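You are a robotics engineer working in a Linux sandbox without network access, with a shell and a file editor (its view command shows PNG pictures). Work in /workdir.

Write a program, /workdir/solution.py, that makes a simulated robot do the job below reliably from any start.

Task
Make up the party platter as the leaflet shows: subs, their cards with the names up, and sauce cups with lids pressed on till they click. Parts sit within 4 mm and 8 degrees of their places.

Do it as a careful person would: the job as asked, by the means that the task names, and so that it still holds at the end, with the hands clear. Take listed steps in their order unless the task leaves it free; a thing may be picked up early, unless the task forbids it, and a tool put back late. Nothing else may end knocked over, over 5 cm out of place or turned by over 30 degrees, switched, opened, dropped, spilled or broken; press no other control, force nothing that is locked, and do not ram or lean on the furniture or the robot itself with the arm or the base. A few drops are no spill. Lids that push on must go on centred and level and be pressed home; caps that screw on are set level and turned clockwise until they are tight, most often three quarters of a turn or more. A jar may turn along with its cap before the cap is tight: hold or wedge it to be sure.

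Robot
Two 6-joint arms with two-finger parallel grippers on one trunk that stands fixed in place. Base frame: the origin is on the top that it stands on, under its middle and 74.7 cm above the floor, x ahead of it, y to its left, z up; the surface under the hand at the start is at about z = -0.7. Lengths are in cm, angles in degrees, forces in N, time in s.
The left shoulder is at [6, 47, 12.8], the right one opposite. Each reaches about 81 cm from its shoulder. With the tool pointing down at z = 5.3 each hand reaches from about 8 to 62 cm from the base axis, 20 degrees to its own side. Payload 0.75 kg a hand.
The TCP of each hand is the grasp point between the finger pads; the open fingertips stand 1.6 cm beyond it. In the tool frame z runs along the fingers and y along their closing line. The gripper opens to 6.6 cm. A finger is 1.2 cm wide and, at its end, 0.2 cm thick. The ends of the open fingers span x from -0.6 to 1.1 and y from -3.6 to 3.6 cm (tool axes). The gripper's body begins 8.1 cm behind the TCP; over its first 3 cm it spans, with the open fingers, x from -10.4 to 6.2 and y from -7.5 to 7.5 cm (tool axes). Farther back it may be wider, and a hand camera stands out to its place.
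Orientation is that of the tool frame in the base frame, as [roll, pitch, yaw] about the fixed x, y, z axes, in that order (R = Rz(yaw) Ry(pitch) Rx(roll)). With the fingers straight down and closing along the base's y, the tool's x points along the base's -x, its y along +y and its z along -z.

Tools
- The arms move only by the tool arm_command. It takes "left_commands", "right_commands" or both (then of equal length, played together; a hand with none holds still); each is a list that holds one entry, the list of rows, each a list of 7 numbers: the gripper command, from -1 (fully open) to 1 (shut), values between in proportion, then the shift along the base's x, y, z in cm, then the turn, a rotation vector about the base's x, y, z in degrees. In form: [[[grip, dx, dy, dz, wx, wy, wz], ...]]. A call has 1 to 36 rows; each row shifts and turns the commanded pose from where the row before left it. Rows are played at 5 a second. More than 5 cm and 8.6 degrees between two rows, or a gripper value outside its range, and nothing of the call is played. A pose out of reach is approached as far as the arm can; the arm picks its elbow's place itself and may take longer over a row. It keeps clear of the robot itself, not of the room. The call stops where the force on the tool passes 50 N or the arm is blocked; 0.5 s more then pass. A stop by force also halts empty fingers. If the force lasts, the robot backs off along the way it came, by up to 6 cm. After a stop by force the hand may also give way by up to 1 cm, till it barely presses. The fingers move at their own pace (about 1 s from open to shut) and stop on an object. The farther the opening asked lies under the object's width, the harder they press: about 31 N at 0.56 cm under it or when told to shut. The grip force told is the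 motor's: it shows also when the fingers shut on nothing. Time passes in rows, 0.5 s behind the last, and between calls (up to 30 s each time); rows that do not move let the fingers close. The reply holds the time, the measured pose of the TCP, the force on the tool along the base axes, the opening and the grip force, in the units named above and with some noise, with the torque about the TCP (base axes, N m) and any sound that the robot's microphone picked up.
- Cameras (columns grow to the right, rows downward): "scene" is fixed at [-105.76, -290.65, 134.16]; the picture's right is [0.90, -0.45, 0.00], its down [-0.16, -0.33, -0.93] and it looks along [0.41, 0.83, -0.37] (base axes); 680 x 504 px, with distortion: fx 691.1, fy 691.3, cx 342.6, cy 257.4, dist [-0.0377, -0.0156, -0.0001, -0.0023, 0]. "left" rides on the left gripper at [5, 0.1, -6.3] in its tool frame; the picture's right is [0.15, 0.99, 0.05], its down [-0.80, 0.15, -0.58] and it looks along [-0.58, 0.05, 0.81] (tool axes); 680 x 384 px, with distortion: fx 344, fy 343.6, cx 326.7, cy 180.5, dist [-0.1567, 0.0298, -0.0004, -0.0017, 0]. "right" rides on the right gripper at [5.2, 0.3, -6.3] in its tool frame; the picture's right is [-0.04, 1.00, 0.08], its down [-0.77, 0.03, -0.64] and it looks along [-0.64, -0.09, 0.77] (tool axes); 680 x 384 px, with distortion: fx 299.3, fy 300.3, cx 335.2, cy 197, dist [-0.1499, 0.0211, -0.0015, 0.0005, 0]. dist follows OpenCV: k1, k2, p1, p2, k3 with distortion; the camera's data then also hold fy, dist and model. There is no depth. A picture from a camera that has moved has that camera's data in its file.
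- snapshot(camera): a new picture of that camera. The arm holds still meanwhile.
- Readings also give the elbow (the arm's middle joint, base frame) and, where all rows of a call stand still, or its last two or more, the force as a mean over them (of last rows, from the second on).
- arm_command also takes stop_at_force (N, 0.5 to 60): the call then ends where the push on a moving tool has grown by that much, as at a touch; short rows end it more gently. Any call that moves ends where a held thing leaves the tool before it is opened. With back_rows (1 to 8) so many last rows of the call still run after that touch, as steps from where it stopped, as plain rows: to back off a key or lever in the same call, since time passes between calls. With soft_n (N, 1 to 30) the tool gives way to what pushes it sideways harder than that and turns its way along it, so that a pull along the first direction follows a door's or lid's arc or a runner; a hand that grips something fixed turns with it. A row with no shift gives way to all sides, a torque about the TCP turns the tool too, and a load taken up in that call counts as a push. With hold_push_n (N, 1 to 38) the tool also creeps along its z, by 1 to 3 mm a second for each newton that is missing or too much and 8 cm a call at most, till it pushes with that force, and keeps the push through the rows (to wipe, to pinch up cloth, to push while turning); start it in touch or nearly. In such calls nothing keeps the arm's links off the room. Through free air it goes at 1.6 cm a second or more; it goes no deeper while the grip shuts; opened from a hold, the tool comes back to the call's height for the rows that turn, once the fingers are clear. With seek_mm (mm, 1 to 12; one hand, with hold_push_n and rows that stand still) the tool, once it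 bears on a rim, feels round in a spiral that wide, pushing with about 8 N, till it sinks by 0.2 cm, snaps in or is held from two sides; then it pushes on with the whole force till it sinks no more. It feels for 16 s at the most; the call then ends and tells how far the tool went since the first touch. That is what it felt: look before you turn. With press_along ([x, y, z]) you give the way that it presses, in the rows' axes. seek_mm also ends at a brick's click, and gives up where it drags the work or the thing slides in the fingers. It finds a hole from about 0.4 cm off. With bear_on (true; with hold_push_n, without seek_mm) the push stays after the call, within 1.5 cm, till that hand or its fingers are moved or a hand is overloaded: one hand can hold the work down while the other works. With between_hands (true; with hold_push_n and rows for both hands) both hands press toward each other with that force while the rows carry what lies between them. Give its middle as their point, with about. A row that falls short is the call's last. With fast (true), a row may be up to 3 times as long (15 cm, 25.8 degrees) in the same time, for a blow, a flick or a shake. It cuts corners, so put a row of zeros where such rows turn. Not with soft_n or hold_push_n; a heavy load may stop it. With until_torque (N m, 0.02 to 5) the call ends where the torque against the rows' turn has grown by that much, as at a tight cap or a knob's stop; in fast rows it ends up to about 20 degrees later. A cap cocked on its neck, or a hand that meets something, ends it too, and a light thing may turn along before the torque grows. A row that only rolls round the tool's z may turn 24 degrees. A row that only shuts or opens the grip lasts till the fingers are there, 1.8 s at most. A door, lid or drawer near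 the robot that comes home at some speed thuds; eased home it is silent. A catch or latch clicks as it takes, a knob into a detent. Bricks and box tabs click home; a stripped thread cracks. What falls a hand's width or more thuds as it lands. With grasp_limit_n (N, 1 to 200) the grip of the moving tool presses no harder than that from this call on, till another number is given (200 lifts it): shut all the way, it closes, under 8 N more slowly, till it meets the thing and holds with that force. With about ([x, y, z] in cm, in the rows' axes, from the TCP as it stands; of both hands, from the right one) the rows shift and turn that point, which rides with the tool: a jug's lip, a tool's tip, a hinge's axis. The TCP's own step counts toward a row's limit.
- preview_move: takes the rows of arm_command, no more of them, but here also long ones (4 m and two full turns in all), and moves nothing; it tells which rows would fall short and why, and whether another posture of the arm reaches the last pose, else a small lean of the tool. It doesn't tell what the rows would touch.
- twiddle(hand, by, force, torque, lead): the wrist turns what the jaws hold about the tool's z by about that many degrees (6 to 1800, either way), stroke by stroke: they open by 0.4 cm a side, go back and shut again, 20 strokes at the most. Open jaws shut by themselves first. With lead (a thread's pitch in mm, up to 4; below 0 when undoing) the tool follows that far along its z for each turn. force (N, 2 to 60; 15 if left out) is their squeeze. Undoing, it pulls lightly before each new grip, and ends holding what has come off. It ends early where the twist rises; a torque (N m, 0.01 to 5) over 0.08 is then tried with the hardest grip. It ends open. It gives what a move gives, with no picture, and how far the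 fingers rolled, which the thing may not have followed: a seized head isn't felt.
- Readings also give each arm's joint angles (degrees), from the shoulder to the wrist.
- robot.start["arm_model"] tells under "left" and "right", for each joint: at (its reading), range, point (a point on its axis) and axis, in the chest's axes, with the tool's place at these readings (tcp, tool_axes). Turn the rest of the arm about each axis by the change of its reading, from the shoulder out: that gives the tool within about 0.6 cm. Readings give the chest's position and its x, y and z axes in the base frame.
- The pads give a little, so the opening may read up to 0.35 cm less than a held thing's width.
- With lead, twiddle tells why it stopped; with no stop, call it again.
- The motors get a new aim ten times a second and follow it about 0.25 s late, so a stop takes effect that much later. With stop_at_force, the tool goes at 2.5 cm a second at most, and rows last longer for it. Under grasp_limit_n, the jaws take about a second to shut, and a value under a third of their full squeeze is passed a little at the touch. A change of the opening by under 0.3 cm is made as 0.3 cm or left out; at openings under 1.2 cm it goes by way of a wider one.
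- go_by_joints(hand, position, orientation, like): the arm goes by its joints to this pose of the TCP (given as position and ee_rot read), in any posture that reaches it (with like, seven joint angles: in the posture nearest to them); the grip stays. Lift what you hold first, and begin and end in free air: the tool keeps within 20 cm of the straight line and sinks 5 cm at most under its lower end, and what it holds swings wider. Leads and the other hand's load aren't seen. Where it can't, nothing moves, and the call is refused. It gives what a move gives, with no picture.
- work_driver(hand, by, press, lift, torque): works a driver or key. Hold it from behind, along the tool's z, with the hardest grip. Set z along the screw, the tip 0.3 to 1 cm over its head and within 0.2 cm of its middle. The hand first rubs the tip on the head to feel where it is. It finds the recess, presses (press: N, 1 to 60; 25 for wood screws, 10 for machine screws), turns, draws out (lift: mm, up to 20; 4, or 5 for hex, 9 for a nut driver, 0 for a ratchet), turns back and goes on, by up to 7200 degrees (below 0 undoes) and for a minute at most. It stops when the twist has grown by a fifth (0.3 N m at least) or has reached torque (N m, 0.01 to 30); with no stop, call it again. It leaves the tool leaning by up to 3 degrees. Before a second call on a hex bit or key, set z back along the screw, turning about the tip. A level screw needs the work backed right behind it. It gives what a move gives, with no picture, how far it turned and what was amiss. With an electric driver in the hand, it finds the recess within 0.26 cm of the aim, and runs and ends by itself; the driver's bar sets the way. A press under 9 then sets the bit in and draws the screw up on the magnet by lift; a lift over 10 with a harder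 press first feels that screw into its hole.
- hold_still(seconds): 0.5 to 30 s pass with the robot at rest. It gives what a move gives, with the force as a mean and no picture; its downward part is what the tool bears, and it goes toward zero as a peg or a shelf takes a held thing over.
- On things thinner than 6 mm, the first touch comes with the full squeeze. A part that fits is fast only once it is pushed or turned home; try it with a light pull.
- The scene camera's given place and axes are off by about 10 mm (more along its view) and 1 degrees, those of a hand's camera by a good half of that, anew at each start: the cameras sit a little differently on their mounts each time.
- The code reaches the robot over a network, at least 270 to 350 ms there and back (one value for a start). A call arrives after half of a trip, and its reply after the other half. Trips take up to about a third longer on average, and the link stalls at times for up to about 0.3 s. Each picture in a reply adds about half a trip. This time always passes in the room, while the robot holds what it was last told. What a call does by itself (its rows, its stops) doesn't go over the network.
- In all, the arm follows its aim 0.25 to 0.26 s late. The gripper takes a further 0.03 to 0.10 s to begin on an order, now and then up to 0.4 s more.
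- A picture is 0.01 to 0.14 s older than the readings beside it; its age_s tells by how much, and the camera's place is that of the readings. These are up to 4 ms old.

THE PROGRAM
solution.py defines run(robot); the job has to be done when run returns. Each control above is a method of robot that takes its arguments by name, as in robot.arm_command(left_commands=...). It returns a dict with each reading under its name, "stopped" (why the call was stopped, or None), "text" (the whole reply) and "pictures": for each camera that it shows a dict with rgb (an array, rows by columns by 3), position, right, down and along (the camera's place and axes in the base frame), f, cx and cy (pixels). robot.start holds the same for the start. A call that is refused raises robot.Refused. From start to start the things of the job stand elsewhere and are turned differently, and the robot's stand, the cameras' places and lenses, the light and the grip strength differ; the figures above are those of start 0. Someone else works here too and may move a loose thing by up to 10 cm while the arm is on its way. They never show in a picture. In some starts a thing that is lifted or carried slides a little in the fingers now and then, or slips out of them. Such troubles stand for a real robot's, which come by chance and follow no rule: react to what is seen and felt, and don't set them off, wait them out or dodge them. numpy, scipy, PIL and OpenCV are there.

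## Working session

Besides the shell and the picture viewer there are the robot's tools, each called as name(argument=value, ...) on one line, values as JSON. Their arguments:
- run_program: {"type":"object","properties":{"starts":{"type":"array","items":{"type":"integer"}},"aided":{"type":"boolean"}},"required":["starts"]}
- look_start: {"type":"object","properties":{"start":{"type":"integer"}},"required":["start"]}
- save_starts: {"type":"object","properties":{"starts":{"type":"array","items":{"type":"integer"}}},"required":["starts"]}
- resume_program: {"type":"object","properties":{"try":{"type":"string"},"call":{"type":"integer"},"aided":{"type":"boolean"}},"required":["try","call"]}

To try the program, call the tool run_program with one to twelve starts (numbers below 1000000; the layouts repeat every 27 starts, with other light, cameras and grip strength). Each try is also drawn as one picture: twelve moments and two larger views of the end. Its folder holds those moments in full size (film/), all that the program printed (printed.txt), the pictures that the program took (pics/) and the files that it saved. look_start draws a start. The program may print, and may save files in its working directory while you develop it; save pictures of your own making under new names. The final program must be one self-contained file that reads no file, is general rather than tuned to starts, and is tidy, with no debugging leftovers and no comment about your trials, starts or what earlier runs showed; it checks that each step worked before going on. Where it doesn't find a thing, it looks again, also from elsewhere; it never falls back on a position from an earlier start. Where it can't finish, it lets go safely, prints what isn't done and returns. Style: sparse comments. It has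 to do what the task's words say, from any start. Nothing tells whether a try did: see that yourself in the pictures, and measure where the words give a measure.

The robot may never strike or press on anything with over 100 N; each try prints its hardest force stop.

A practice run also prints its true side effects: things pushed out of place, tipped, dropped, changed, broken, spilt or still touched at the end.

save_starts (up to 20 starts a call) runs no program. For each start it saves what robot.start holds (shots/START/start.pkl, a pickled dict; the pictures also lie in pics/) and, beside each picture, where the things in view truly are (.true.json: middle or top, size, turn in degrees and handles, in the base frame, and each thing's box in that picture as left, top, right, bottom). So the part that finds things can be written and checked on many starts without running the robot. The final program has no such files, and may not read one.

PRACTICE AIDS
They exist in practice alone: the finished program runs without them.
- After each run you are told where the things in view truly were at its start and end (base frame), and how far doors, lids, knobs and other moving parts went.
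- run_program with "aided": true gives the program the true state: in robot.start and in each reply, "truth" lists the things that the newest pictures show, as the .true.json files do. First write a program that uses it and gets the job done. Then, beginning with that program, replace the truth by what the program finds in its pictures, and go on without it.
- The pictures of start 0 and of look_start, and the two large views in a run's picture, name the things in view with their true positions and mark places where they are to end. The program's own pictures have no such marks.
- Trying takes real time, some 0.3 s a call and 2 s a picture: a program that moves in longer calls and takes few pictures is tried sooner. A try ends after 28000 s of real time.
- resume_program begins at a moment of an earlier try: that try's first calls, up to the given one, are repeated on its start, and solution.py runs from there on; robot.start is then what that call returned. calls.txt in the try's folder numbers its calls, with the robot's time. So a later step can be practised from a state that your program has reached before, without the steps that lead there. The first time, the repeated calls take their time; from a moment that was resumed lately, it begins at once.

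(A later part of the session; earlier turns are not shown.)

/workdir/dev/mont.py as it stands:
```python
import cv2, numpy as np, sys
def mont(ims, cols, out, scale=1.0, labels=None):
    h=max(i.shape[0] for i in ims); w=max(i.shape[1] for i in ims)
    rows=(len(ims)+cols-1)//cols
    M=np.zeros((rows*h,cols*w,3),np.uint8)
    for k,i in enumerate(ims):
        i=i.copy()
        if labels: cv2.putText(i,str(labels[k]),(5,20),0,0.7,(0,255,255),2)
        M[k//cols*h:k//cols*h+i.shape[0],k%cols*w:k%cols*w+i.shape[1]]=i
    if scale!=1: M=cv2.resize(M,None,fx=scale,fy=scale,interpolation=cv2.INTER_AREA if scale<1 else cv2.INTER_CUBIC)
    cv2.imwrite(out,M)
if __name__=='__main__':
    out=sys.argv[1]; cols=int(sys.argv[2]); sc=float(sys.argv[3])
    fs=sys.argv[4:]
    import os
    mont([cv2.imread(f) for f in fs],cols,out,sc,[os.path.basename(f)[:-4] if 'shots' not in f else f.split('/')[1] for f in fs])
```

```bash
cd /workdir && cat src/h_hands.py; cat src/x_harness.py; cat build.sh
```

```text
# ---------------------------------------------------------------- handling

class Hands(Survey):
    """Picks parts up and puts them down, looking before each move that has to be exact."""

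    def miss(self, arm, part, how):
        if arm.asked == 0:
            arm.jaws(min(arm.width + 2.5, OPEN))
        if not self.other(arm).load:
            self.find_again(part)
        raise Mishap(f"the {part} {how}")

    def close_on(self, arm, part, grasp, side_view):
        """From the standoff: looks, goes in and grips."""
        arm.settle(backed(part.T @ grasp, part.STANDOFF), 0.15, 1)
        before = part.T
        if not self.confirm(part, [arm.look(), side_view]):
            self.miss(arm, part, "wasn't between the fingers")
        if isinstance(part, Round):
            part.T = pose(part.at, before)
        T = part.T @ grasp
        if not arm.reaches(T, 0.3, 2.0):
            raise Mishap(f"the {part} lies out of reach")
        arm.glide(backed(T, part.STANDOFF - 0.5), 0.5)
        arm.settle(backed(T, part.STANDOFF - 0.5))
        arm.glide(T, 0.5, free=False, rest=2)
        if (inv(arm.T) @ T)[2, 3] > 0.45:
            raise Mishap(f"the fingers don't get round the {part}")
        arm.squeeze(part.SQUEEZE)
        width = 2 * np.abs(grasp[:3, 1]) @ part.half if isinstance(part, Coloured) else 2 * part.half[0]
        if not 0.7 * width - 0.12 < arm.width < width + 0.55:
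            self.miss(arm, part, "wasn't gripped")
        part.T = moved(part.T, np.r_[0, 0, 0, part.turn_onto(arm.T[:3, 1]) / 2])
        arm.load, arm.hold = part, part.clamped(inv(arm.T) @ part.T)
        arm.hold[1, 3] = 0

    def pick(self, arm, part, grasp, side_view):
        self.travel(arm, backed(part.T @ grasp, part.STANDOFF))
        self.close_on(arm, part, grasp, side_view)
        part.seat = None
        loose = shifted(arm.T, 1.3 * UP)
        arm.follow(arm.line(arm.T, loose, 0.7) + arm.line(loose, arm.drawn_out(shifted(loose, 1.2 * UP)), 0.7))

    def release(self, arm):
        part, arm.load = arm.load, None
        arm.jaws(min(2 * part.half[1] + 1.1, OPEN))
        if arm.width < arm.asked - 0.3:
            # Fingers that press outwards would take along what stops them.
            arm.jaws(arm.width - 0.3)
        arm.glide(backed(arm.T, part.STANDOFF), 0.8)
        arm.jaws(part.opening)

    def way_to_put(self, arm, target):
        """The best pose of the hand that has its load at the target, and its cost."""
        Ts = target @ arm.load.turns() @ inv(arm.hold)
        costs = self.strain(arm, Ts, arm.load, arm.load.opening - 1)
        return Ts[costs.argmin()], costs.min()

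    def carry(self, arm, target, above):
        T, cost = self.way_to_put(arm, target)
        if cost > 60:
            raise Mishap(f"the {arm.load} can't be put down as it is held")
        T = shifted(T, above * UP)
        if np.linalg.norm(difference(T, arm.T) / np.repeat([5, 20], 3)) > 1:
            self.park(self.other(arm))
        self.travel(arm, T)
        arm.settle(T, 0.15, 1)

    @staticmethod
    def turned_like(part, target):
        Ts = target @ part.turns()
        return Ts[np.sum(Ts[:, :3, :3] * part.T[:3, :3], (1, 2)).argmax()]

    def check_hold(self, arm, views):
        """Sees how the load sits in the fingers, which it may have slid or swung in."""
        part, tool = arm.load, views[0].tool
        spread = (0.3, 0.3, 0.3, 3, 3, 0.01 if isinstance(part, Round) else 3)
        best, views = Fit(tool @ arm.hold), [self.visible(view, part) for view in views]
        model = self.unsunk(part.model_in_grip(arm.hold[1, :3], arm.width), part.T)
        pads = pose(TIP * [1, 1, 0] + np.clip(arm.hold[2, 3] - part.half[2] / 2, 0, 1.4) * UP)
        for swing, drop in itertools.product((0, 12, -12, 24, -24, 36, -36, 50, -50), (0, 0.5, 1.0, -0.5)):
            T = shifted(tool @ pads @ pose(R=rot_y(swing)) @ inv(pads) @ arm.hold, -drop * UP)
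            fit = fit_edges(views, model, T, spread, (16, 10, 6, 5))
            if fit.merit * (0.3 + fit.least_share) > (1.1 + abs(swing) / 80) * best.merit * (0.3 + best.least_share):
                best = fit
            if best.least_share > 0.72:
                break
        if best.share < 0.45:
            raise Mishap(f"the {part} doesn't show in the hand")
        arm.hold = part.clamped(inv(tool) @ best.T)
        part.T = tool @ arm.hold

    @staticmethod
    def lower(arm, T, slack=0.0):
        arm.glide(T, 0.25, free=False, rest=2)
        return arm.T[2, 3] - T[2, 3] < 0.42 + slack

    def set_aside(self, arm, stop):
        part = arm.load
        self.carry(arm, stop, 1.5)
        self.check_hold(arm, [arm.look(), self.watch(self.other(arm), part)])
        T = self.turned_like(part, stop) @ inv(arm.hold)
        arm.glide(shifted(T, 0.6 * UP), 0.5)
        self.lower(arm, T)
        self.release(arm)
        if isinstance(part, Round):
            part.T = pose((*backed(part.T, 0.85 * part.half[0])[:2, 3], self.platter.table + part.half[2]))

    def watch(self, arm, part):
        """A look at what the other hand holds and at the platter, across that hand's own view."""
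        holder, platter = self.other(arm), self.platter
        own = unit((holder.T @ holder.mount)[:3, 3] - part.at)
        solids = holder.solids() + [p.solid() for p in self.parts if 0 < np.linalg.norm(p.at - part.at) < 22]
        landmarks = apply(platter.T, np.r_[Platter.RIM.points[::40], Platter.WELLS * 2] * platter.scale)

        def in_sight(cameras, marks):
            back = cameras[:, None, :3, 3] - marks
            rays = marks + back * np.linspace(0.08, 0.8, 12)[:, None, None, None]
            free = np.min([solid.distance(rays).min(0) for solid in solids], 0) > 0
            return np.mean(free & arm.open_view.clear(-back @ cameras[:, :3, :3]), 1)

        def dislike(Ts):
            cameras = Ts @ arm.mount
            way = unit(cameras[:, :3, 3] - part.at)
            return 3 * (way @ own) ** 2 - part.BROADSIDE * np.abs(way @ part.T[:3, 1]) \
                - 7 * in_sight(cameras, part.solid().corners()[::3]) + 6 * np.exp(-5 * in_sight(cameras, landmarks))

        return self.look_at(part.at, 19, dislike, arm)

    def hover(self, arm, place):
        """Brings the load over its place and looks with both hands. Gives the platter's pose."""
        for _ in range(4):
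            self.carry(arm, self.platter.T @ place.T, place.depth + 1.2)
            views, hold = [self.watch(self.other(arm), arm.load), arm.look()][::-1], arm.hold
            self.check_hold(arm, views)
            platter = self.platter_in(views)
            if platter is None:
                self.park(self.other(arm))
                self.park(arm)
                self.find_platter_again()
            elif np.linalg.norm(difference(arm.hold, hold)[3:]) < 9:
                return platter
        raise Mishap(f"the {arm.load} can't be lined up with its place")

    def set_in(self, arm, place):
        """Lowers the load into its hollow or onto its cup, with the fingertips staying above the platter."""
        for slack in (0, 0, 0.35 * bool(place.under)):
            platter = self.hover(arm, place)
            T = self.turned_like(arm.load, platter @ place.T) @ inv(arm.hold)
            above, half_way = (shifted(T, z * UP) for z in (place.depth + 0.25, 0.45 * place.depth))
            tips = apply(T, np.vstack(list(finger_bodies(arm.width))))[:, 2].min()
            arm.glide(above, 0.3)
            arm.settle(above, 0.05, 5)
            if self.lower(arm, half_way, slack):
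                if not place.under:
                    arm.settle(half_way, 0.12, 2, free=False)
                if self.lower(arm, shifted(T, max(platter[2, 3] + 0.3 - tips, 0) * UP), slack):
                    return self.release(arm)
        raise Mishap(f"the {arm.load} doesn't go into its place")

    def hand_over(self, giver, goal):
        card, taker = giver.load, self.other(giver)
        Ts = np.array([pose((x, y, self.platter.table + 16), rot_z(yaw))
                       for x in (22, 28, 34) for y in (-5, 0, 5) for yaw in range(0, 360, 15)])
        options = []
        onward = self.grip_costs(card, [goal], 1.8, True)[0, self.arms.index(taker)].min(1)
        for grasp, later in zip(card.grasps(), np.minimum(onward + Card.TAKING, 25 + Card.GIVING)):
            grasp = card.turns()[int(grasp[0, 2] * inv(giver.hold)[0, 2] > 0)] @ grasp
            costs = later + self.strain(giver, Ts @ inv(giver.hold)) + self.strain(taker, Ts @ grasp, card, card.opening) / 3
            options.append((costs.min(), Ts[costs.argmin()], grasp))
        cost, T, grasp = min(options, key=lambda option: option[0])
        if cost > 60:
            raise Mishap(f"the {card} can't be handed over")
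        self.travel(giver, T @ inv(giver.hold))
        side_view = self.watch(taker, card)
        self.check_hold(giver, [giver.look(), side_view])
        taker.asked = card.opening
        self.travel(taker, backed(card.T @ grasp, 12))
        taker.glide(backed(card.T @ grasp, card.STANDOFF), 1.5)
        self.close_on(taker, card, grasp, side_view)
        self.release(giver)
        giver.glide(backed(giver.T, 8), 2)
        self.park(giver)
        return taker

    def peck(self, arm, target, offsets, tilt):
        """Feels for the slot with one corner of the card, then rocks the card upright and home."""
        card = arm.load
        side = 1 if inv(arm.hold)[0, 3] > 0 else -1
        hold, (hx, _, hz), depth = arm.hold, card.half, Platter.DEPTH * card.scale
        slot = backed(self.turned_like(card, target), hz - depth)

        def at(inset, aside, height, lean):
            corner = pose((side * (hx - inset), aside, height), rot_y(side * lean))
            return slot @ corner @ pose((-side * hx, 0, hz)) @ inv(hold)

        def short_of(start, *stages):
            path = []
            for *end, rows in stages:
                path += [at(*key) for key in np.linspace(start, end, rows + 1)[1:]]
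                start = end
            arm.follow(path, rest=2, free=False)
            return card.at[2] - (path[-1] @ hold)[2, 3]

        while tilt > 2 and self.strain(arm, at(0.6, 0, -0.55, tilt)[None], card)[0] > 60:
            tilt -= 2
        for y in offsets:
            over, inside = (0.6, y, 0.3, tilt), (0.6, y, -0.55, tilt)
            arm.glide(at(*over), 0.4)
            arm.settle(at(*over), 0.03, 2)
            if short_of(over, (*inside, 6)) < 0.28:
                rocked = short_of(inside, (-0.3, y, -0.6, tilt, 5), (-0.3, y, -0.65, 0, 8)) < 0.4
                return rocked and short_of((-0.3, y, -0.65, 0), (-0.05, y, -depth, 0, 4)) < 0.35
        return False

    def slot_in(self, arm, place):
        card = arm.load
        for spacing, share in zip((0.06, 0.1, 0.05, 0.13, 0.08), (1, 1, 0.55, 1, 0.35)):
            offsets = spacing * np.array([0, 1, -1, 2, -2, 3, -3])
            if self.peck(arm, self.hover(arm, place) @ place.T, offsets, share * card.TILT):
                views = [arm.look(), self.other(arm).look()]
                platter = self.platter_in(views)
                self.check_hold(arm, views)
                if platter is not None and place.holds(inv(platter) @ card.T):
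                    return self.release(arm)
            arm.glide(shifted(arm.T, 1.5 * UP), 0.5)
        raise Mishap(f"the {card} doesn't go into its slot")

    def press(self, arm, lid):
        """Pushes on the middle of the lid with shut fingertips, harder and harder till it clicks."""
        top = lid.at + lid.half[2] * UP
        R = arm.T[:3, :3]
        T = pose(top - R @ (TIP - [np.clip(5 * R[2, 0], -0.5, 0.5), 0, 0]), R)
        arm.squeeze(200)
        arm.glide(shifted(T, 0.4 * UP), 0.5)
        arm.settle(shifted(T, 0.4 * UP))
        arm.glide(T, 0.2, free=False)
        for force in range(5, 72, 6):
            if not arm.clicked and arm.force[2] < 38:
                arm.follow([shifted(T, -0.15 * UP)], rest=2, free=False, push=force)
        if not arm.clicked and arm.T[2, 3] < T[2, 3] - 0.38:
            # The fingertips have gone into its hollow side.
            lid.T = lid.T @ lid.OVER
        arm.follow([T, T] + arm.line(T, shifted(T, 2 * UP), 0.7))
        arm.asked = OPEN
        return arm.clicked


import pickle, time, sys, os, traceback
class Spy:
    def __init__(s, robot):
        s.robot, s.start, s.n, s.last, s.time = robot, robot.start, 0, [], 0
        s.log, s.rows, s.seen = open('log.txt', 'w', 1), [], []
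    def __getattr__(s, n):
        if n == 'Refused': return s.robot.Refused
        def f(**k):
            r = getattr(s.robot, n)(**k); s.n += 1
            s.rows += sum((b[0] for a, b in k.items() if 'commands' in a), [])
            if r.get('truth') and n == 'snapshot': s.last = r['truth']; s.seen = s.seen[-30:] + [s.last]
            s.time = r.get('time_s') or s.time
            heard = r['text'].partition('heard:')[2].partition('\n')[0]
            if r['stopped'] or heard or 'out of reach' in r['text']: print(s.n, '  !!' if r['stopped'] or 'snap' not in heard else '  ', r['stopped'], heard, 'out of reach' in r['text'] or '')
            print(s.n, n, {a: (len(b[0]), round(b[0][0][0], 2)) if 'commands' in a else b for a, b in k.items()}, r['stopped'], ' | '.join(l for l in r['text'].split('\n') if not l.startswith(('chest', 'left_elbow', 'right_elbow'))), file=s.log)
            return r
        return f

class Pk(pickle.Pickler):
    def persistent_id(s, o):
        if isinstance(o, Spy): return 'spy'
        if isinstance(o, type) and globals().get(o.__name__) is o and o.__module__ == Spy.__module__: return o.__name__
class Unpk(pickle.Unpickler):
    def persistent_load(s, n): return s.spy if n == 'spy' else globals()[n]

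def instrument(spy, job):
    spy.job = job; os.makedirs('ov', exist_ok=True); os.makedirs('ck', exist_ok=True)
    rec, moves = open('rec.pkl', 'wb'), open('moves.pkl', 'wb')
    def truth(p, T):
        kind = type(p).__name__.lower(); tp = [t for t in spy.last if 'platter' in t['name']]
        if tp and not hasattr(job, 'gauge'): job.gauge = job.platter.solid().T[:3, 3] - tp[0]['centre']
        g = getattr(job, 'gauge', 0)
        t = min((t for t in spy.last if t['name'].endswith(kind) and (kind == 'platter' or t['name'].startswith(p.flavour or ''))), key=lambda t: np.linalg.norm(t['centre'] - T[:3, 3]), default=None)
        if not t or np.linalg.norm(t['centre'] - T[:3, 3]) > 4 and kind == 'lid': return ''
        return f"| err {T[:3, 3] - g - t['centre']} yaw {wrap(bearing(T[:3, 0]) - t['yaw'], 180) * (not isinstance(p, Round)):.0f} tilt {angle_between(T[:3, 2], UP):.0f}/{t['tilt']}"
    look0 = Arm.look
    def look(a):
        v = look0(a); v.n = spy.n; return v
    Arm.look = look
    fit0, last = fit_edges, []
    def fe(views, model, T, *a, **k):
        f = fit0(views, model, T, *a, **k); last.append((views, model, T, f)); del last[:-40]; return f
    globals()['fit_edges'] = fe
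    def fitlog(name):
        f0 = getattr(Job, name)
        def f(s, *a, **k):
            last.clear()
            try: return f0(s, *a, **k)
            finally:
                for views, model, _, fit in (last[-len(a[0]):] if name == 'platter_in' else [max(last, key=lambda l: l[3].merit + 1e3 * (l[3].T is getattr(a[0], 'load', a[0]).T))] if last else []):
                    T = last[0][2]; p = job.platter if name == 'platter_in' else getattr(a[0], 'load', a[0])
                    print(spy.n, '   ', name, p if isinstance(p, Part) else '', views[0].hand[0], len(last), fit.hits, round(fit.share, 2), difference(fit.T, T), truth(p, fit.T @ pose(-0.89 * p.scale * UP) if p is job.platter else fit.T))
                    for v in views:
                        im = np.ascontiguousarray(v.rgb[..., ::-1])
                        for TT, col in ((T, (255, 0, 255)), (fit.T, (255, 255, 0))):
                            for e, *_ in model(v, apply(inv(TT), v.T[:3, 3])):
                                P = apply(TT, e.points)
                                for q in v.project(P)[v.sees(P)]: cv2.circle(im, tuple(np.round(q * 8).astype(int)), 9, col, -1, cv2.LINE_AA, 3)
                        cv2.imwrite(f'ov/{v.n:04d}_{name}.jpg', im)
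                    Pk(rec).dump(dict(name=name, n=spy.n, part=p, T0=T, fit=fit, truth=spy.last, gauge=getattr(job, 'gauge', 0), platter=job.platter, parts=job.parts,
                                      views=[{k: (cv2.imencode('.png', x)[1] if k == 'free' else x) for k, x in v.__dict__.items() if k not in ('layers', 'grey', 'rgb')} for v in views])); rec.flush()
        setattr(Job, name, f)
    for name in FITS: fitlog(name)
    def say(name, fmt):
        f0 = getattr(job, name)
        def f(s, *a, **k):
            t = fmt(*a, **k)
            if t is not None: print(spy.n, name, t)
            return f0(*a, **k)
        setattr(Job, name, f)
    def leg(l, place, *_):
        keep = job.views, job.sights; job.views = job.sights = []
        with open(f'ck/{spy.n}.pkl', 'wb') as o: Pk(o).dump((job, job.steps, spy.n))
        job.views, job.sights = keep
        return f'== {place} {l.arm.name} cost {l.cost:.1f} last {l.last} at {l.part.at} lean {angle_between((l.part.T @ l.grasp)[:3, 2], -UP):.0f} t {spy.time}'
    say('make_leg', leg)
    for name in ('find_again', 'find_platter_again', 'hand_over', 'look_round', 'set_aside'): say(name, lambda *a, **k: '')
    say('release', lambda a: f'w {a.width}')
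    follow0 = Arm.follow
    def follow(a, path, rest=1, free=True, push=0.0, **k):
        path = path or [a.T]
        q0, aim0, spy.rows = a.q, a.aim, []
        try: follow0(a, path, rest, free, push, **k)
        finally: pickle.dump(dict(n=spy.n, hand=a.name, q0=q0, aim0=aim0, want=a.motor(np.array(path)), q=a.q, aim=a.aim, rows=spy.rows, free=free, push=push, play=a.play.copy(), force=a.force, stopped=a.reply['stopped'] or 'out of reach' in a.reply['text'], load=a.load and type(a.load).__name__), moves); moves.flush()
        d = difference(a.T, path[-1])
        if not free or np.linalg.norm(d[:3]) > 0.7: print(spy.n, '      move' + ' OFF' * free, len(path), d, 'F', a.force.round(), push or '')
    Arm.follow = follow

def final(spy, job):
    seen = {}
    for t in sum(spy.seen, []):
        seen = {k: o for k, o in seen.items() if o['name'] != t['name'] or np.linalg.norm(np.subtract(o['centre'], t['centre'])) > 3}
        seen[t['name'], tuple(t['centre'])] = t
    tp = [t for t in seen.values() if 'platter' in t['name']][0]; P = inv(pose(tp['centre'], rot_z(tp['yaw']))); out = []
    for place in sum(job.steps, []):
        bed = (place.under or place).bed[:3, 3]; nm = place.kind.__name__.lower()
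        t = min((t for t in seen.values() if t['name'].endswith(nm) and t['name'].startswith(place.flavour or '')), key=lambda t: np.linalg.norm(apply(P, t['centre']) - bed), default=None)
        out.append(t and f"{nm[:2]}{np.linalg.norm((apply(P, t['centre']) - bed)[:2]) * 10:.1f}" + (f"/t{t['tilt']}" if t['tilt'] > 3 else ''))
    print('FINAL', *out)

FITS = ('confirm', 'check_hold', 'platter_in')
run0 = run
def run(robot):
    np.set_printoptions(precision=2, suppress=True, linewidth=200)
    real = sys.stdout; sys.stdout = open('out.txt', 'w', 1); spy = Spy(robot); t0 = time.time()
    prepare0, review0 = Job.prepare, Job.review
    def prepare(job):
        if not RESUME:
            pickle.dump(robot.start, open('start.pkl', 'wb')); prepare0(job)
            print('scale', round(job.platter.scale, 3), len(job.parts), 'parts')
        instrument(spy, job)
        if 'EXP' in globals(): EXP(job, spy); raise Failure('experiment over')
    def review(job):
        print(spy.n, 'review'); spy.seen = []
        return review0(job)
    def resumed(job, robot):
        u = Unpk(open(RESUME, 'rb')); u.spy = spy; old, steps, spy.n = u.load(); job.__dict__.update(old.__dict__, reserved=[])
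        for a in job.arms: a.trail = []
    Job.prepare, Job.review = prepare, review
    if RESUME: Job.__init__ = resumed
    try:
        run0(spy)
        print('DONE', spy.n, spy.time, round(time.time() - t0), round(time.process_time()))
        print(open('out.txt').read().split('\n')[-3][:70], file=real)
        if spy.last: final(spy, spy.job)
    except Exception as e:
        traceback.print_exc(file=sys.stdout); print('FAILED', repr(e), file=real)
#!/bin/bash
# build.sh [RUN CALL]
cd /workdir; (cat src/[a-w]_*.py src/x_harness.py; if [ -n "$1" ]; then echo "RESUME = '/workdir/runs/$1/ck/$2.pkl'"; else echo "RESUME = None"; fi) > solution.py; python3 -m py_compile solution.py; rm -rf __pycache__
```

```bash
cd /workdir && ls runs/060_start255/pics/*.png | awk -F/ '{print $4}' | sort -n | awk -F_ '$1>735 && $1<900' | tr '\n' ' '; P=runs/060_start255/pics; python3 dev/mont.py /tmp/m.png 3 0.9 $(ls $P/*.png | awk -F'[/_]' '$5>735 && $5<830' | sort -t/ -k4 -n | head -15)
```

```text
740_left.png 741_right.png 769_right.png 771_right.png 780_left.png 781_right.png 804_left.png 807_right.png 809_right.png 812_left.png 815_right.png 817_right.png 820_right.png 823_right.png 834_left.png 835_right.png 869_left.png 870_right.png 874_left.png 879_left.png 880_right.png 884_left.png 889_left.png 890_right.png 894_left.png 
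```

View /tmp/m.png

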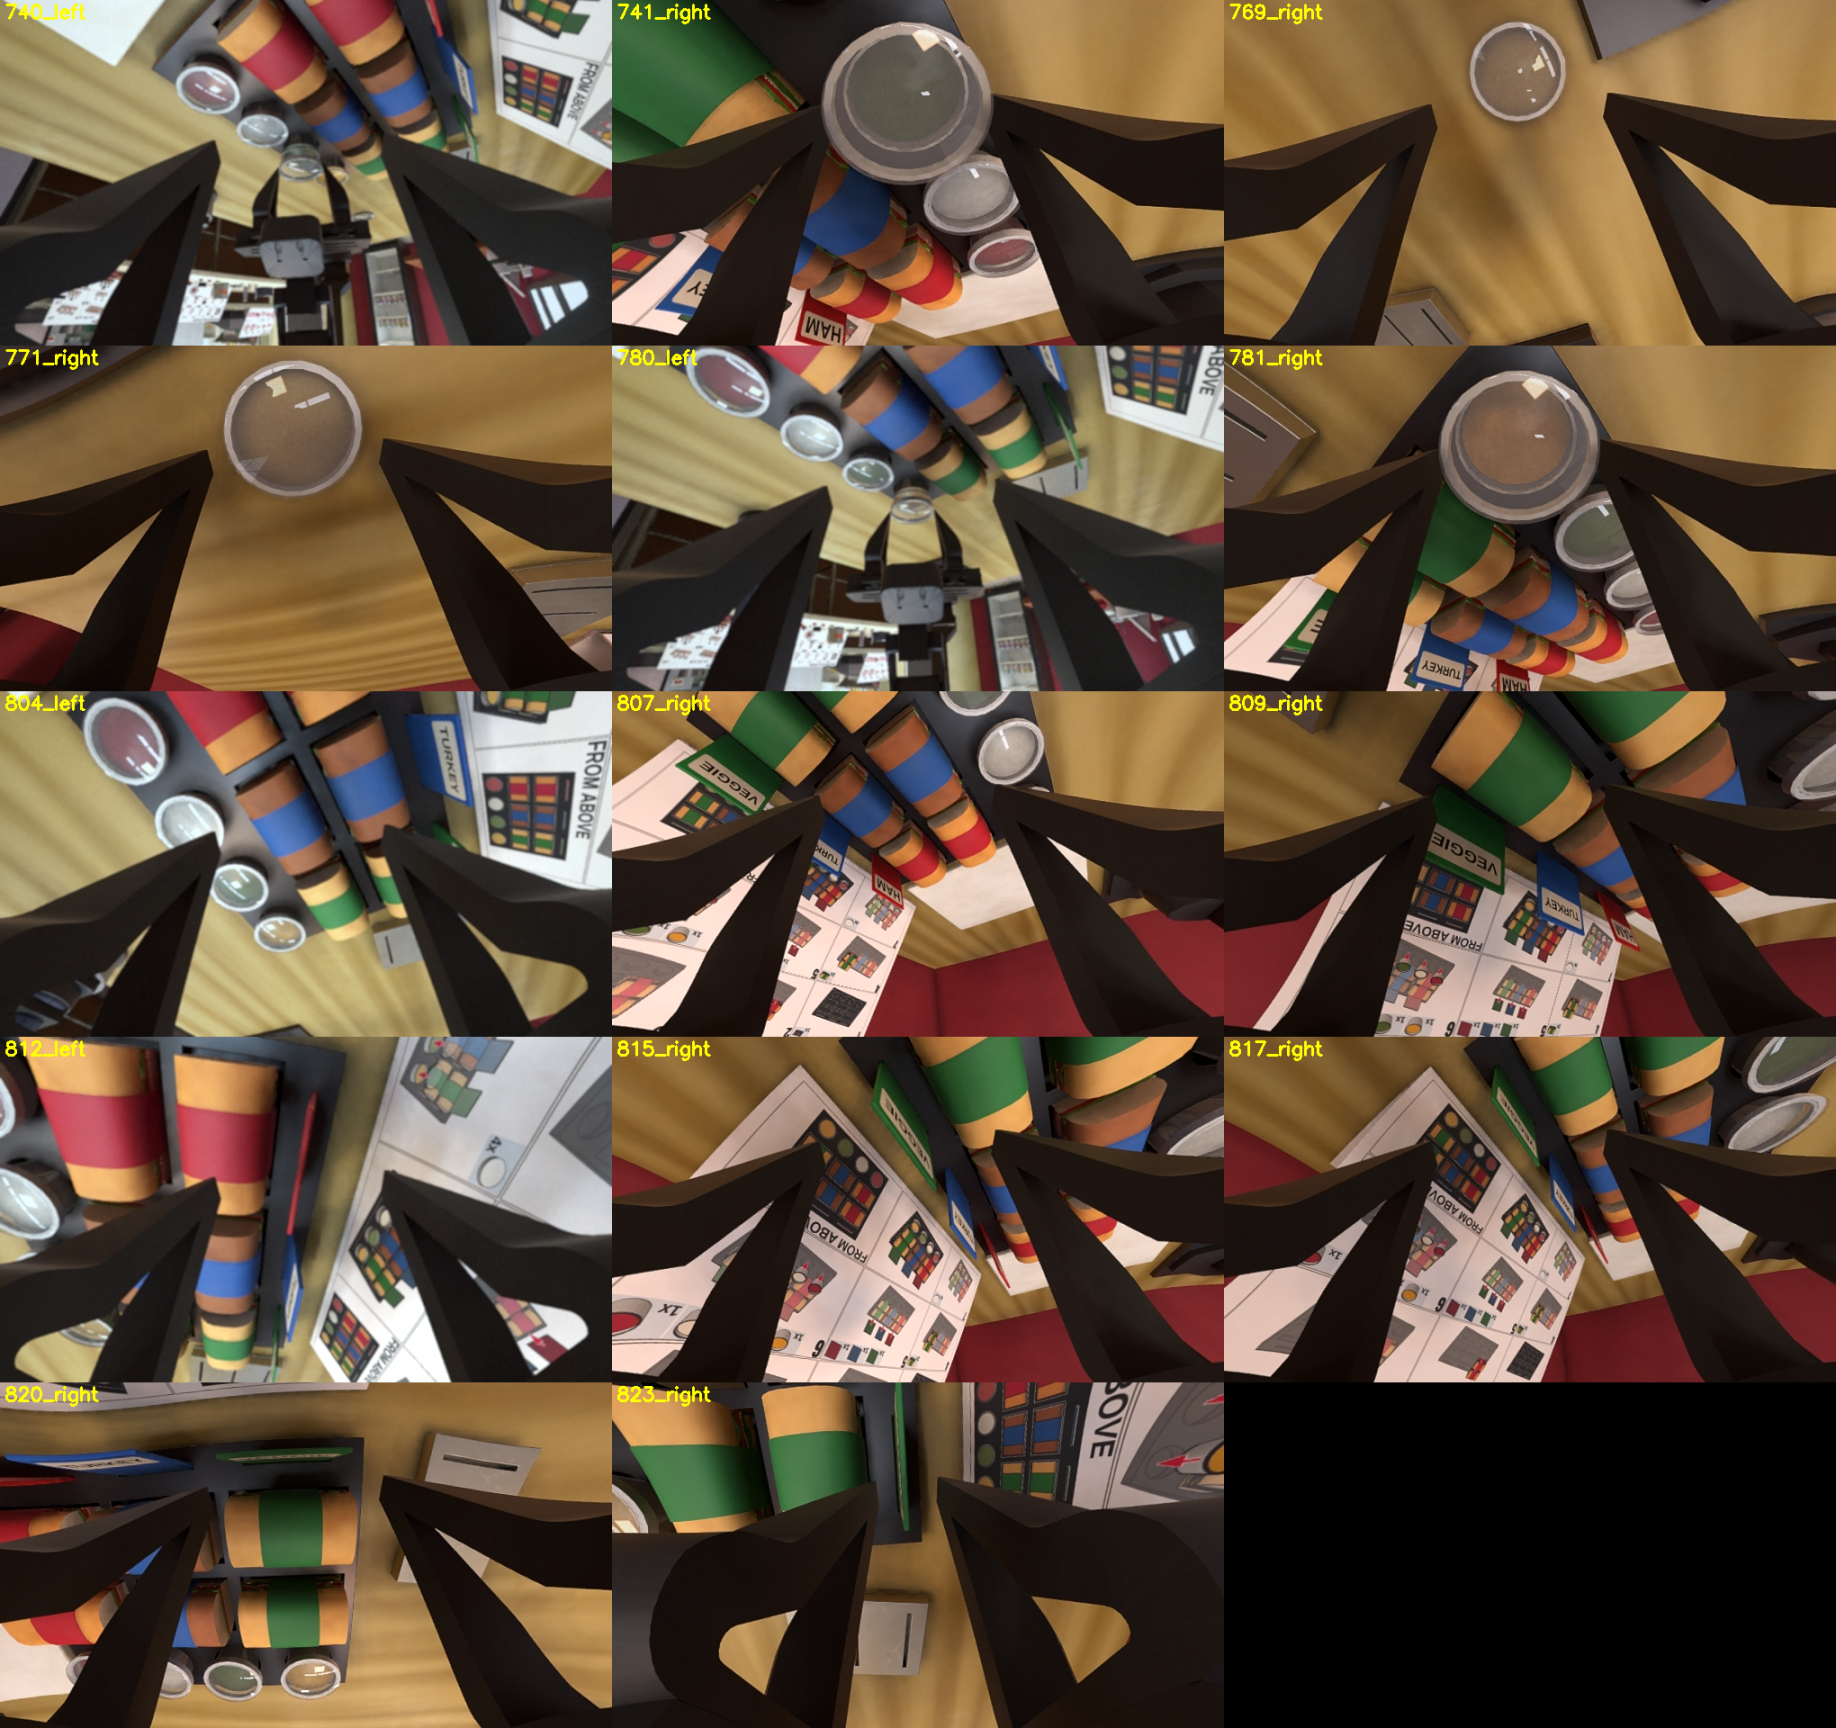

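```bash
cd /workdir && cat src/g_survey.py
```

```text
# ---------------------------------------------------------------- getting to know the table

class Survey(Planner):
    """Looks the table over, calibrates both arms on the platter and finds the parts."""

    WANTED = [(Sub, f, 2) for f in FLAVOURS] + [(Card, f, 1) for f in FLAVOURS] + [(Cup, None, 4), (Lid, None, 4)]
    ROUND = ((-5, 18, 21, -35, -25), (0, 27, 24, -65, -15), (0, 42, 22, -50, -12), (0, 44, 22, 0, -8), (22, 44, 22, 0, -8),
             (24, 28, 23, 0, -22), (12, 15, 21, 0, -28), (42, 15, 21, 0, -28), (72, 15, 21, 0, -28), (95, 22, 22, 0, -22),
             (72, 28, 23, 0, -22), (48, 28, 23, 0, -22), (45, 42, 22, 0, -12), (70, 40, 22, 0, -12))
    ANGLES = ((0, 25, 0, 26), (-45, 20, -10, 21), (-85, 0, 15, 24), (-10, -8, 20, 27),
              (15, 0, -20, 20), (50, 15, 10, 25), (90, -5, -15, 21), (130, -15, -10, 24))

    def __init__(self, robot):
        super().__init__(robot)
        self.views, self.sights, self.fingers = [], [], {name: [] for name in HANDS}

    def look_from(self, arm, T):
        with suppress(Blocked):
            arm.follow(arm.arc(arm.T, T))
        self.views.append(arm.look())
        return self.views[-1]

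    def swing_back(self, arm):
        with suppress(Blocked):
            arm.follow(arm.arc(arm.T, self.home(arm)))

    def adjust(self):
        calibrate(self.arms, self.platter, self.sights, self.fingers)
        for view in self.views:
            self.arms[HANDS.index(view.hand)].locate(view)

    def count(self, arm):
        return sum(view.hand == arm.name for view, _, _ in self.sights)

    def sight(self, arm, view):
        fit = self.platter.lock(view, self.platter.T, tries=4) if self.count(arm) else self.platter.search(view)
        if fit.hits > 100 and fit.share > 0.85:
            if not self.sights:
                self.platter.T = pose(fit.T[:3, 3], rot_z(bearing(fit.T[:3, 0])))
            fit.T = inv(view.T) @ fit.T
            self.sights.append((view, fit, self.platter.scale))
            self.adjust()

    def study_platter(self, arm):
        earlier = [view for view in self.views if view.hand == arm.name]
        for farther in (0, 4):
            for yaw, pitch, roll, distance in self.ANGLES:
                centre = self.platter.T[:3, 3]
                R = downward(bearing(centre - arm.kin.shoulder) - arm.side * yaw, pitch, -arm.side * roll)
                T = arm.drawn_in(arm.aimed_at(centre, distance + farther, R), 2.5)
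                T[0, 3], T[2, 3] = min(T[0, 3], 42), max(T[2, 3], 14)
                if arm.reaches(T):
                    self.sight(arm, self.look_from(arm, T))
            if self.count(arm) >= 5:
                break
        else:
            raise Failure(f"the {arm.name} hand can't make out the platter")
        for view in earlier:
            if view.sees(apply(self.platter.T, Platter.HOLLOWS.points)).mean() > 0.3:
                self.sight(arm, view)
        x, y, _ = self.platter.T[:3, 3]
        self.look_from(arm, arm.drawn_in(pose((min(x + 4, 44), y + arm.side * 5, 20), downward(0, 22)), 2))
        self.swing_back(arm)

    def get_bearings(self):
        for arm in self.arms:
            arm.glide(arm.drawn_in(shifted(arm.T, max(24 - arm.T[2, 3], 0) * UP)))
            for arm.asked, out in ((2.5, 30), (4.5, 26), (OPEN, 22)):
                self.look_from(arm, arm.spot(5, out, 22, 0, -20))
            self.fingers[arm.name] = measure_mount(arm, self.views[-3:])
        self.adjust()
        for arm in self.arms:
            for spot in self.ROUND:
                self.look_from(arm, arm.spot(*spot))
            if arm is self.arms[0]:
                self.swing_back(arm)
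        self.platter.T = black_oblong(self.views, self.platter.scale, self.platter.T[2, 3])
        for arm in self.arms[::-1]:
            self.study_platter(arm)
        self.leaflet = Leaflet(self.views, self.platter)
        self.fixtures = self.robot_solids() + [self.leaflet.solid()]
        self.board = find_board(self.views, self.platter, self.leaflet)

    def on_table(self, point):
        near = min(np.hypot(*(point - arm.kin.shoulder)[:2]) for arm in self.arms) < 76
        return near and point[0] > -8 and not self.leaflet.hides(point)

    def search(self, kind, flavour, views, within=lambda point: True, height=0.0):
        """Finds on the table, or lying anyhow on something of about that height."""
        return kind.search(views, self.platter.scale, self.platter.table + height,
                           lambda point: self.on_table(point) and within(point), flavour, height > 0)

    def look_round(self, variant):
        """New pictures of the whole table."""
        views = []
        for arm in self.arms:
            self.park(self.other(arm))
            for swing, out, z, yaw, pitch in self.ROUND:
                T = arm.spot(swing + 5 * variant, out + 3 * (-1) ** variant, z, yaw + 20 * (-1) ** variant, pitch)
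                if self.strain(arm, T[None])[0] < 6:
                    with suppress(Blocked):
                        self.travel(arm, T)
                    views.append(arm.look())
        return views

    def count_parts(self):
        found = distinct([part for kind, flavour, _ in self.WANTED for part in self.search(kind, flavour, self.views)])
        self.parts = sum(([part for part in found if isinstance(part, kind) and part.flavour == flavour][:number]
                          for kind, flavour, number in self.WANTED), [])
        self.rack = {part: part.share_of_rack() for part in self.parts if isinstance(part, Card)}
        if cups := [part for part in self.parts if isinstance(part, Cup)]:
            for cup, sauce in zip(cups, name_by_colour([cup.colour for cup in cups], SAUCES)):
                cup.flavour = sauce
        return len(self.parts) == sum(number for _, _, number in self.WANTED)

    def take_stock(self):
        for variant in (1, 2, 3):
            if self.count_parts() or variant == 3:
                break
            self.views += self.look_round(variant)

    def look_at(self, point, distance, dislike=None, arm=None):
        """A picture of the place, by the given arm or else by the one that gets there best."""
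        arm = arm or min(self.arms, key=lambda a: np.linalg.norm(point - a.kin.shoulder))
        if not self.other(arm).load:
            self.park(self.other(arm))
        arm.asked = OPEN
        with suppress(Blocked):
            self.travel(arm, self.vantage(arm, point, distance, dislike))
        return arm.look()

    def read_leaflet(self):
        plan = self.leaflet.read_plan(self.views)
        for distance, arm in itertools.product((22, 30), self.arms[::-1]):
            if not plan:
                view = self.look_at(self.leaflet.plan_at()[:3, 3], distance, lambda Ts: 4 * Ts[:, 0, 0], arm)
                plan = self.leaflet.read_plan([view])
        if not plan:
            raise Failure("the leaflet can't be read")
        return plan

    def visible(self, view, part=None):
        solids = [other.solid() for other in self.parts if other is not part and not isinstance(other, Lid)]
        if part:
            rays = np.linspace(part.solid().corners(), view.T[:3, 3], 30)
            solids = [solid for solid in solids if solid.distance(rays[1:]).min() < 0]
        return view.without([solid.corners() for solid in solids] + self.arms[view.hand == HANDS[0]].hulls())

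    def unsunk(self, model, T):
        """The model without the edges that lie down in the platter."""
        platter = self.platter.solid()
        return lambda view, eye: [(edges[platter.distance(apply(T, edges.points)) > 0.1], *rest)
                                  for edges, *rest in model(view, eye)]

    def confirm(self, part, views):
        """Whether the part shows about where it is thought to be; if so its pose is brought up to date."""
        fit, views = Fit(part.T), [self.visible(view, part) for view in views]
        for T, reaches in itertools.product(part.sways(), ((22, 14, 9, 6, 5), (9, 6, 5))):
            fit = max(fit, fit_edges(views, self.unsunk(part.model, T), T, part.PLAY, reaches), key=lambda f: f.merit)
            if fit.least_share > 0.85:
                break
        right_way_up = part.seat is not None or part.flipped(views, fit.T) < 0.5
        if good := fit.least_share > (0.45 if part.tipped else 0.6) and fit.hits > 20 and right_way_up:
            part.T, part.fit = fit.T, fit
        return good

    def pick_out(self, part, views, radius, heights=(0,)):
        """Takes the part to be the first of its sort, that near to where it was, which isn't known as another."""
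        old = part.at[:2].copy()
        alike = [other for other in self.parts if other is not part and (isinstance(part, Round) or str(other) == str(part))]

        def within(point):
            others = self.parts if isinstance(part, Cup) else ()
            return np.hypot(*(point[:2] - old)) < radius and all(p is part or p.solid().distance(point) > 0.8 for p in others)

        for find in distinct([find for z in heights for find in self.search(type(part), part.flavour, views, within, z)]):
            known = any(np.linalg.norm(find.mark - other.mark) < (3 if type(other) is type(part) else 0.35) for other in alike)
            unlike = isinstance(part, Cup) and np.linalg.norm(find.colour - part.colour) > (0.3 if find.tipped else 0.2)
            if not known and not unlike:
                part.T, part.fit, part.seat = find.T, find.fit, None
                return True
        return False

    def find_again(self, part):
        point, views, anywhere = np.r_[part.at[:2], self.platter.table + 2], [], (0, 1, 2.8, 4.6)

        def dislike(Ts):
            cameras = Ts @ np.mean([arm.mount for arm in self.arms], 0)
            return 9 * (Ts[:, 2, 3] < 12) + 9 * (unit(cameras[:, :3, 3] - point)[:, 2] < 0.78) + sum(
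                0.5 * Ts[:, :3, 0] @ view.tool[:3, 0] + 4 * np.exp(-np.sum((cameras - view.T)[:, :2, 3] ** 2, 1) / 100)
                for view in views)

        for distance, heights in ((20, ()), (22, (0,)), (25, (0,)), (28, anywhere), (34, (0,)), (34, anywhere)):
            views.append(self.look_at(point, distance, dislike))
            if self.pick_out(part, views, distance, heights):
                break
        else:
            if not any(self.pick_out(part, views + self.look_round(variant), 200, anywhere) for variant in (0, 1)):
                raise Failure(f"the {part} is nowhere to be seen")
        for card in self.rack if part in self.rack else ():
            if card.seat is None and self.pick_out(card, views, 15) and card.T[2, 2] > 0.9:
                self.rack[card] = card.share_of_rack()

    def platter_in(self, views):
        """The platter's pose as the first view has it, if it shows where expected. Ties the other views to that."""
        platter, clear, play = self.platter, [self.visible(view) for view in views], (0.7, 0.7, 0.1, 0.3, 0.3, 1.5)
        starts = [fit_edges(clear, model, platter.T, play, (24, 16, 10)).T for model in (platter.outline, platter.with_foot)]
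        fits = [fit_edges(clear, platter.with_foot, platter.T, play, (8, 6, 5), start) for start in [platter.T] + starts]
        T = max(fits, key=lambda fit: fit.merit * (1.45 if fit is fits[0] else 1)).T
        fits = [fit_edges([view], platter.with_foot, T, (0.1, 0.1, 0.05, 0.2, 0.2, 0.3), (6, 4, 3)) for view in clear]
        if sum(fit.hits - 0.55 * fit.tried for fit in fits) < 8:
            return None
        poses = [fit.T if fit.share > 0.6 else T for fit in fits]
        for view, seen in zip(views[1:], poses[1:]):
            view.T = poses[0] @ inv(seen) @ view.T
        return poses[0]

    def move_platter(self, T):
        self.platter.T = pose((*T[:2, 3], self.platter.T[2, 3]), rot_z(bearing(T[:3, 0])))
        for part in self.parts:
            if part.seat is not None:
                part.T = self.platter.T @ part.seat

    def find_platter_again(self):
        arms = [arm for arm in self.arms if not arm.load]
        self.platter.loads = [type(part)(part.seat, part.scale).solid() for part in self.parts if part.seat is not None]
        for distance, way, arm in itertools.product((25, 31), (0, 70, -70), arms):
            view = self.look_at(self.platter.T[:3, 3], distance, lambda Ts: Ts[:, :3, 0] @ heading(way), arm)
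            old = self.platter.T
            for guess in (lambda: old, lambda: self.platter.lock(view, old).T, lambda: self.platter.search(view).T):
                self.move_platter(guess())
                if (T := self.platter_in([view])) is not None:
                    return self.move_platter(T)
            self.move_platter(old)
        raise Failure("the platter can't be found again")
```

```bash
cd /workdir && ./build.sh && P=runs/060_start255/pics; python3 dev/mont.py /tmp/m.png 3 0.9 $(ls $P/*.png | awk -F'[/_]' '$5>830 && $5<960' | sort -t/ -k4 -n | head -18)
```

```text
(no output)
```

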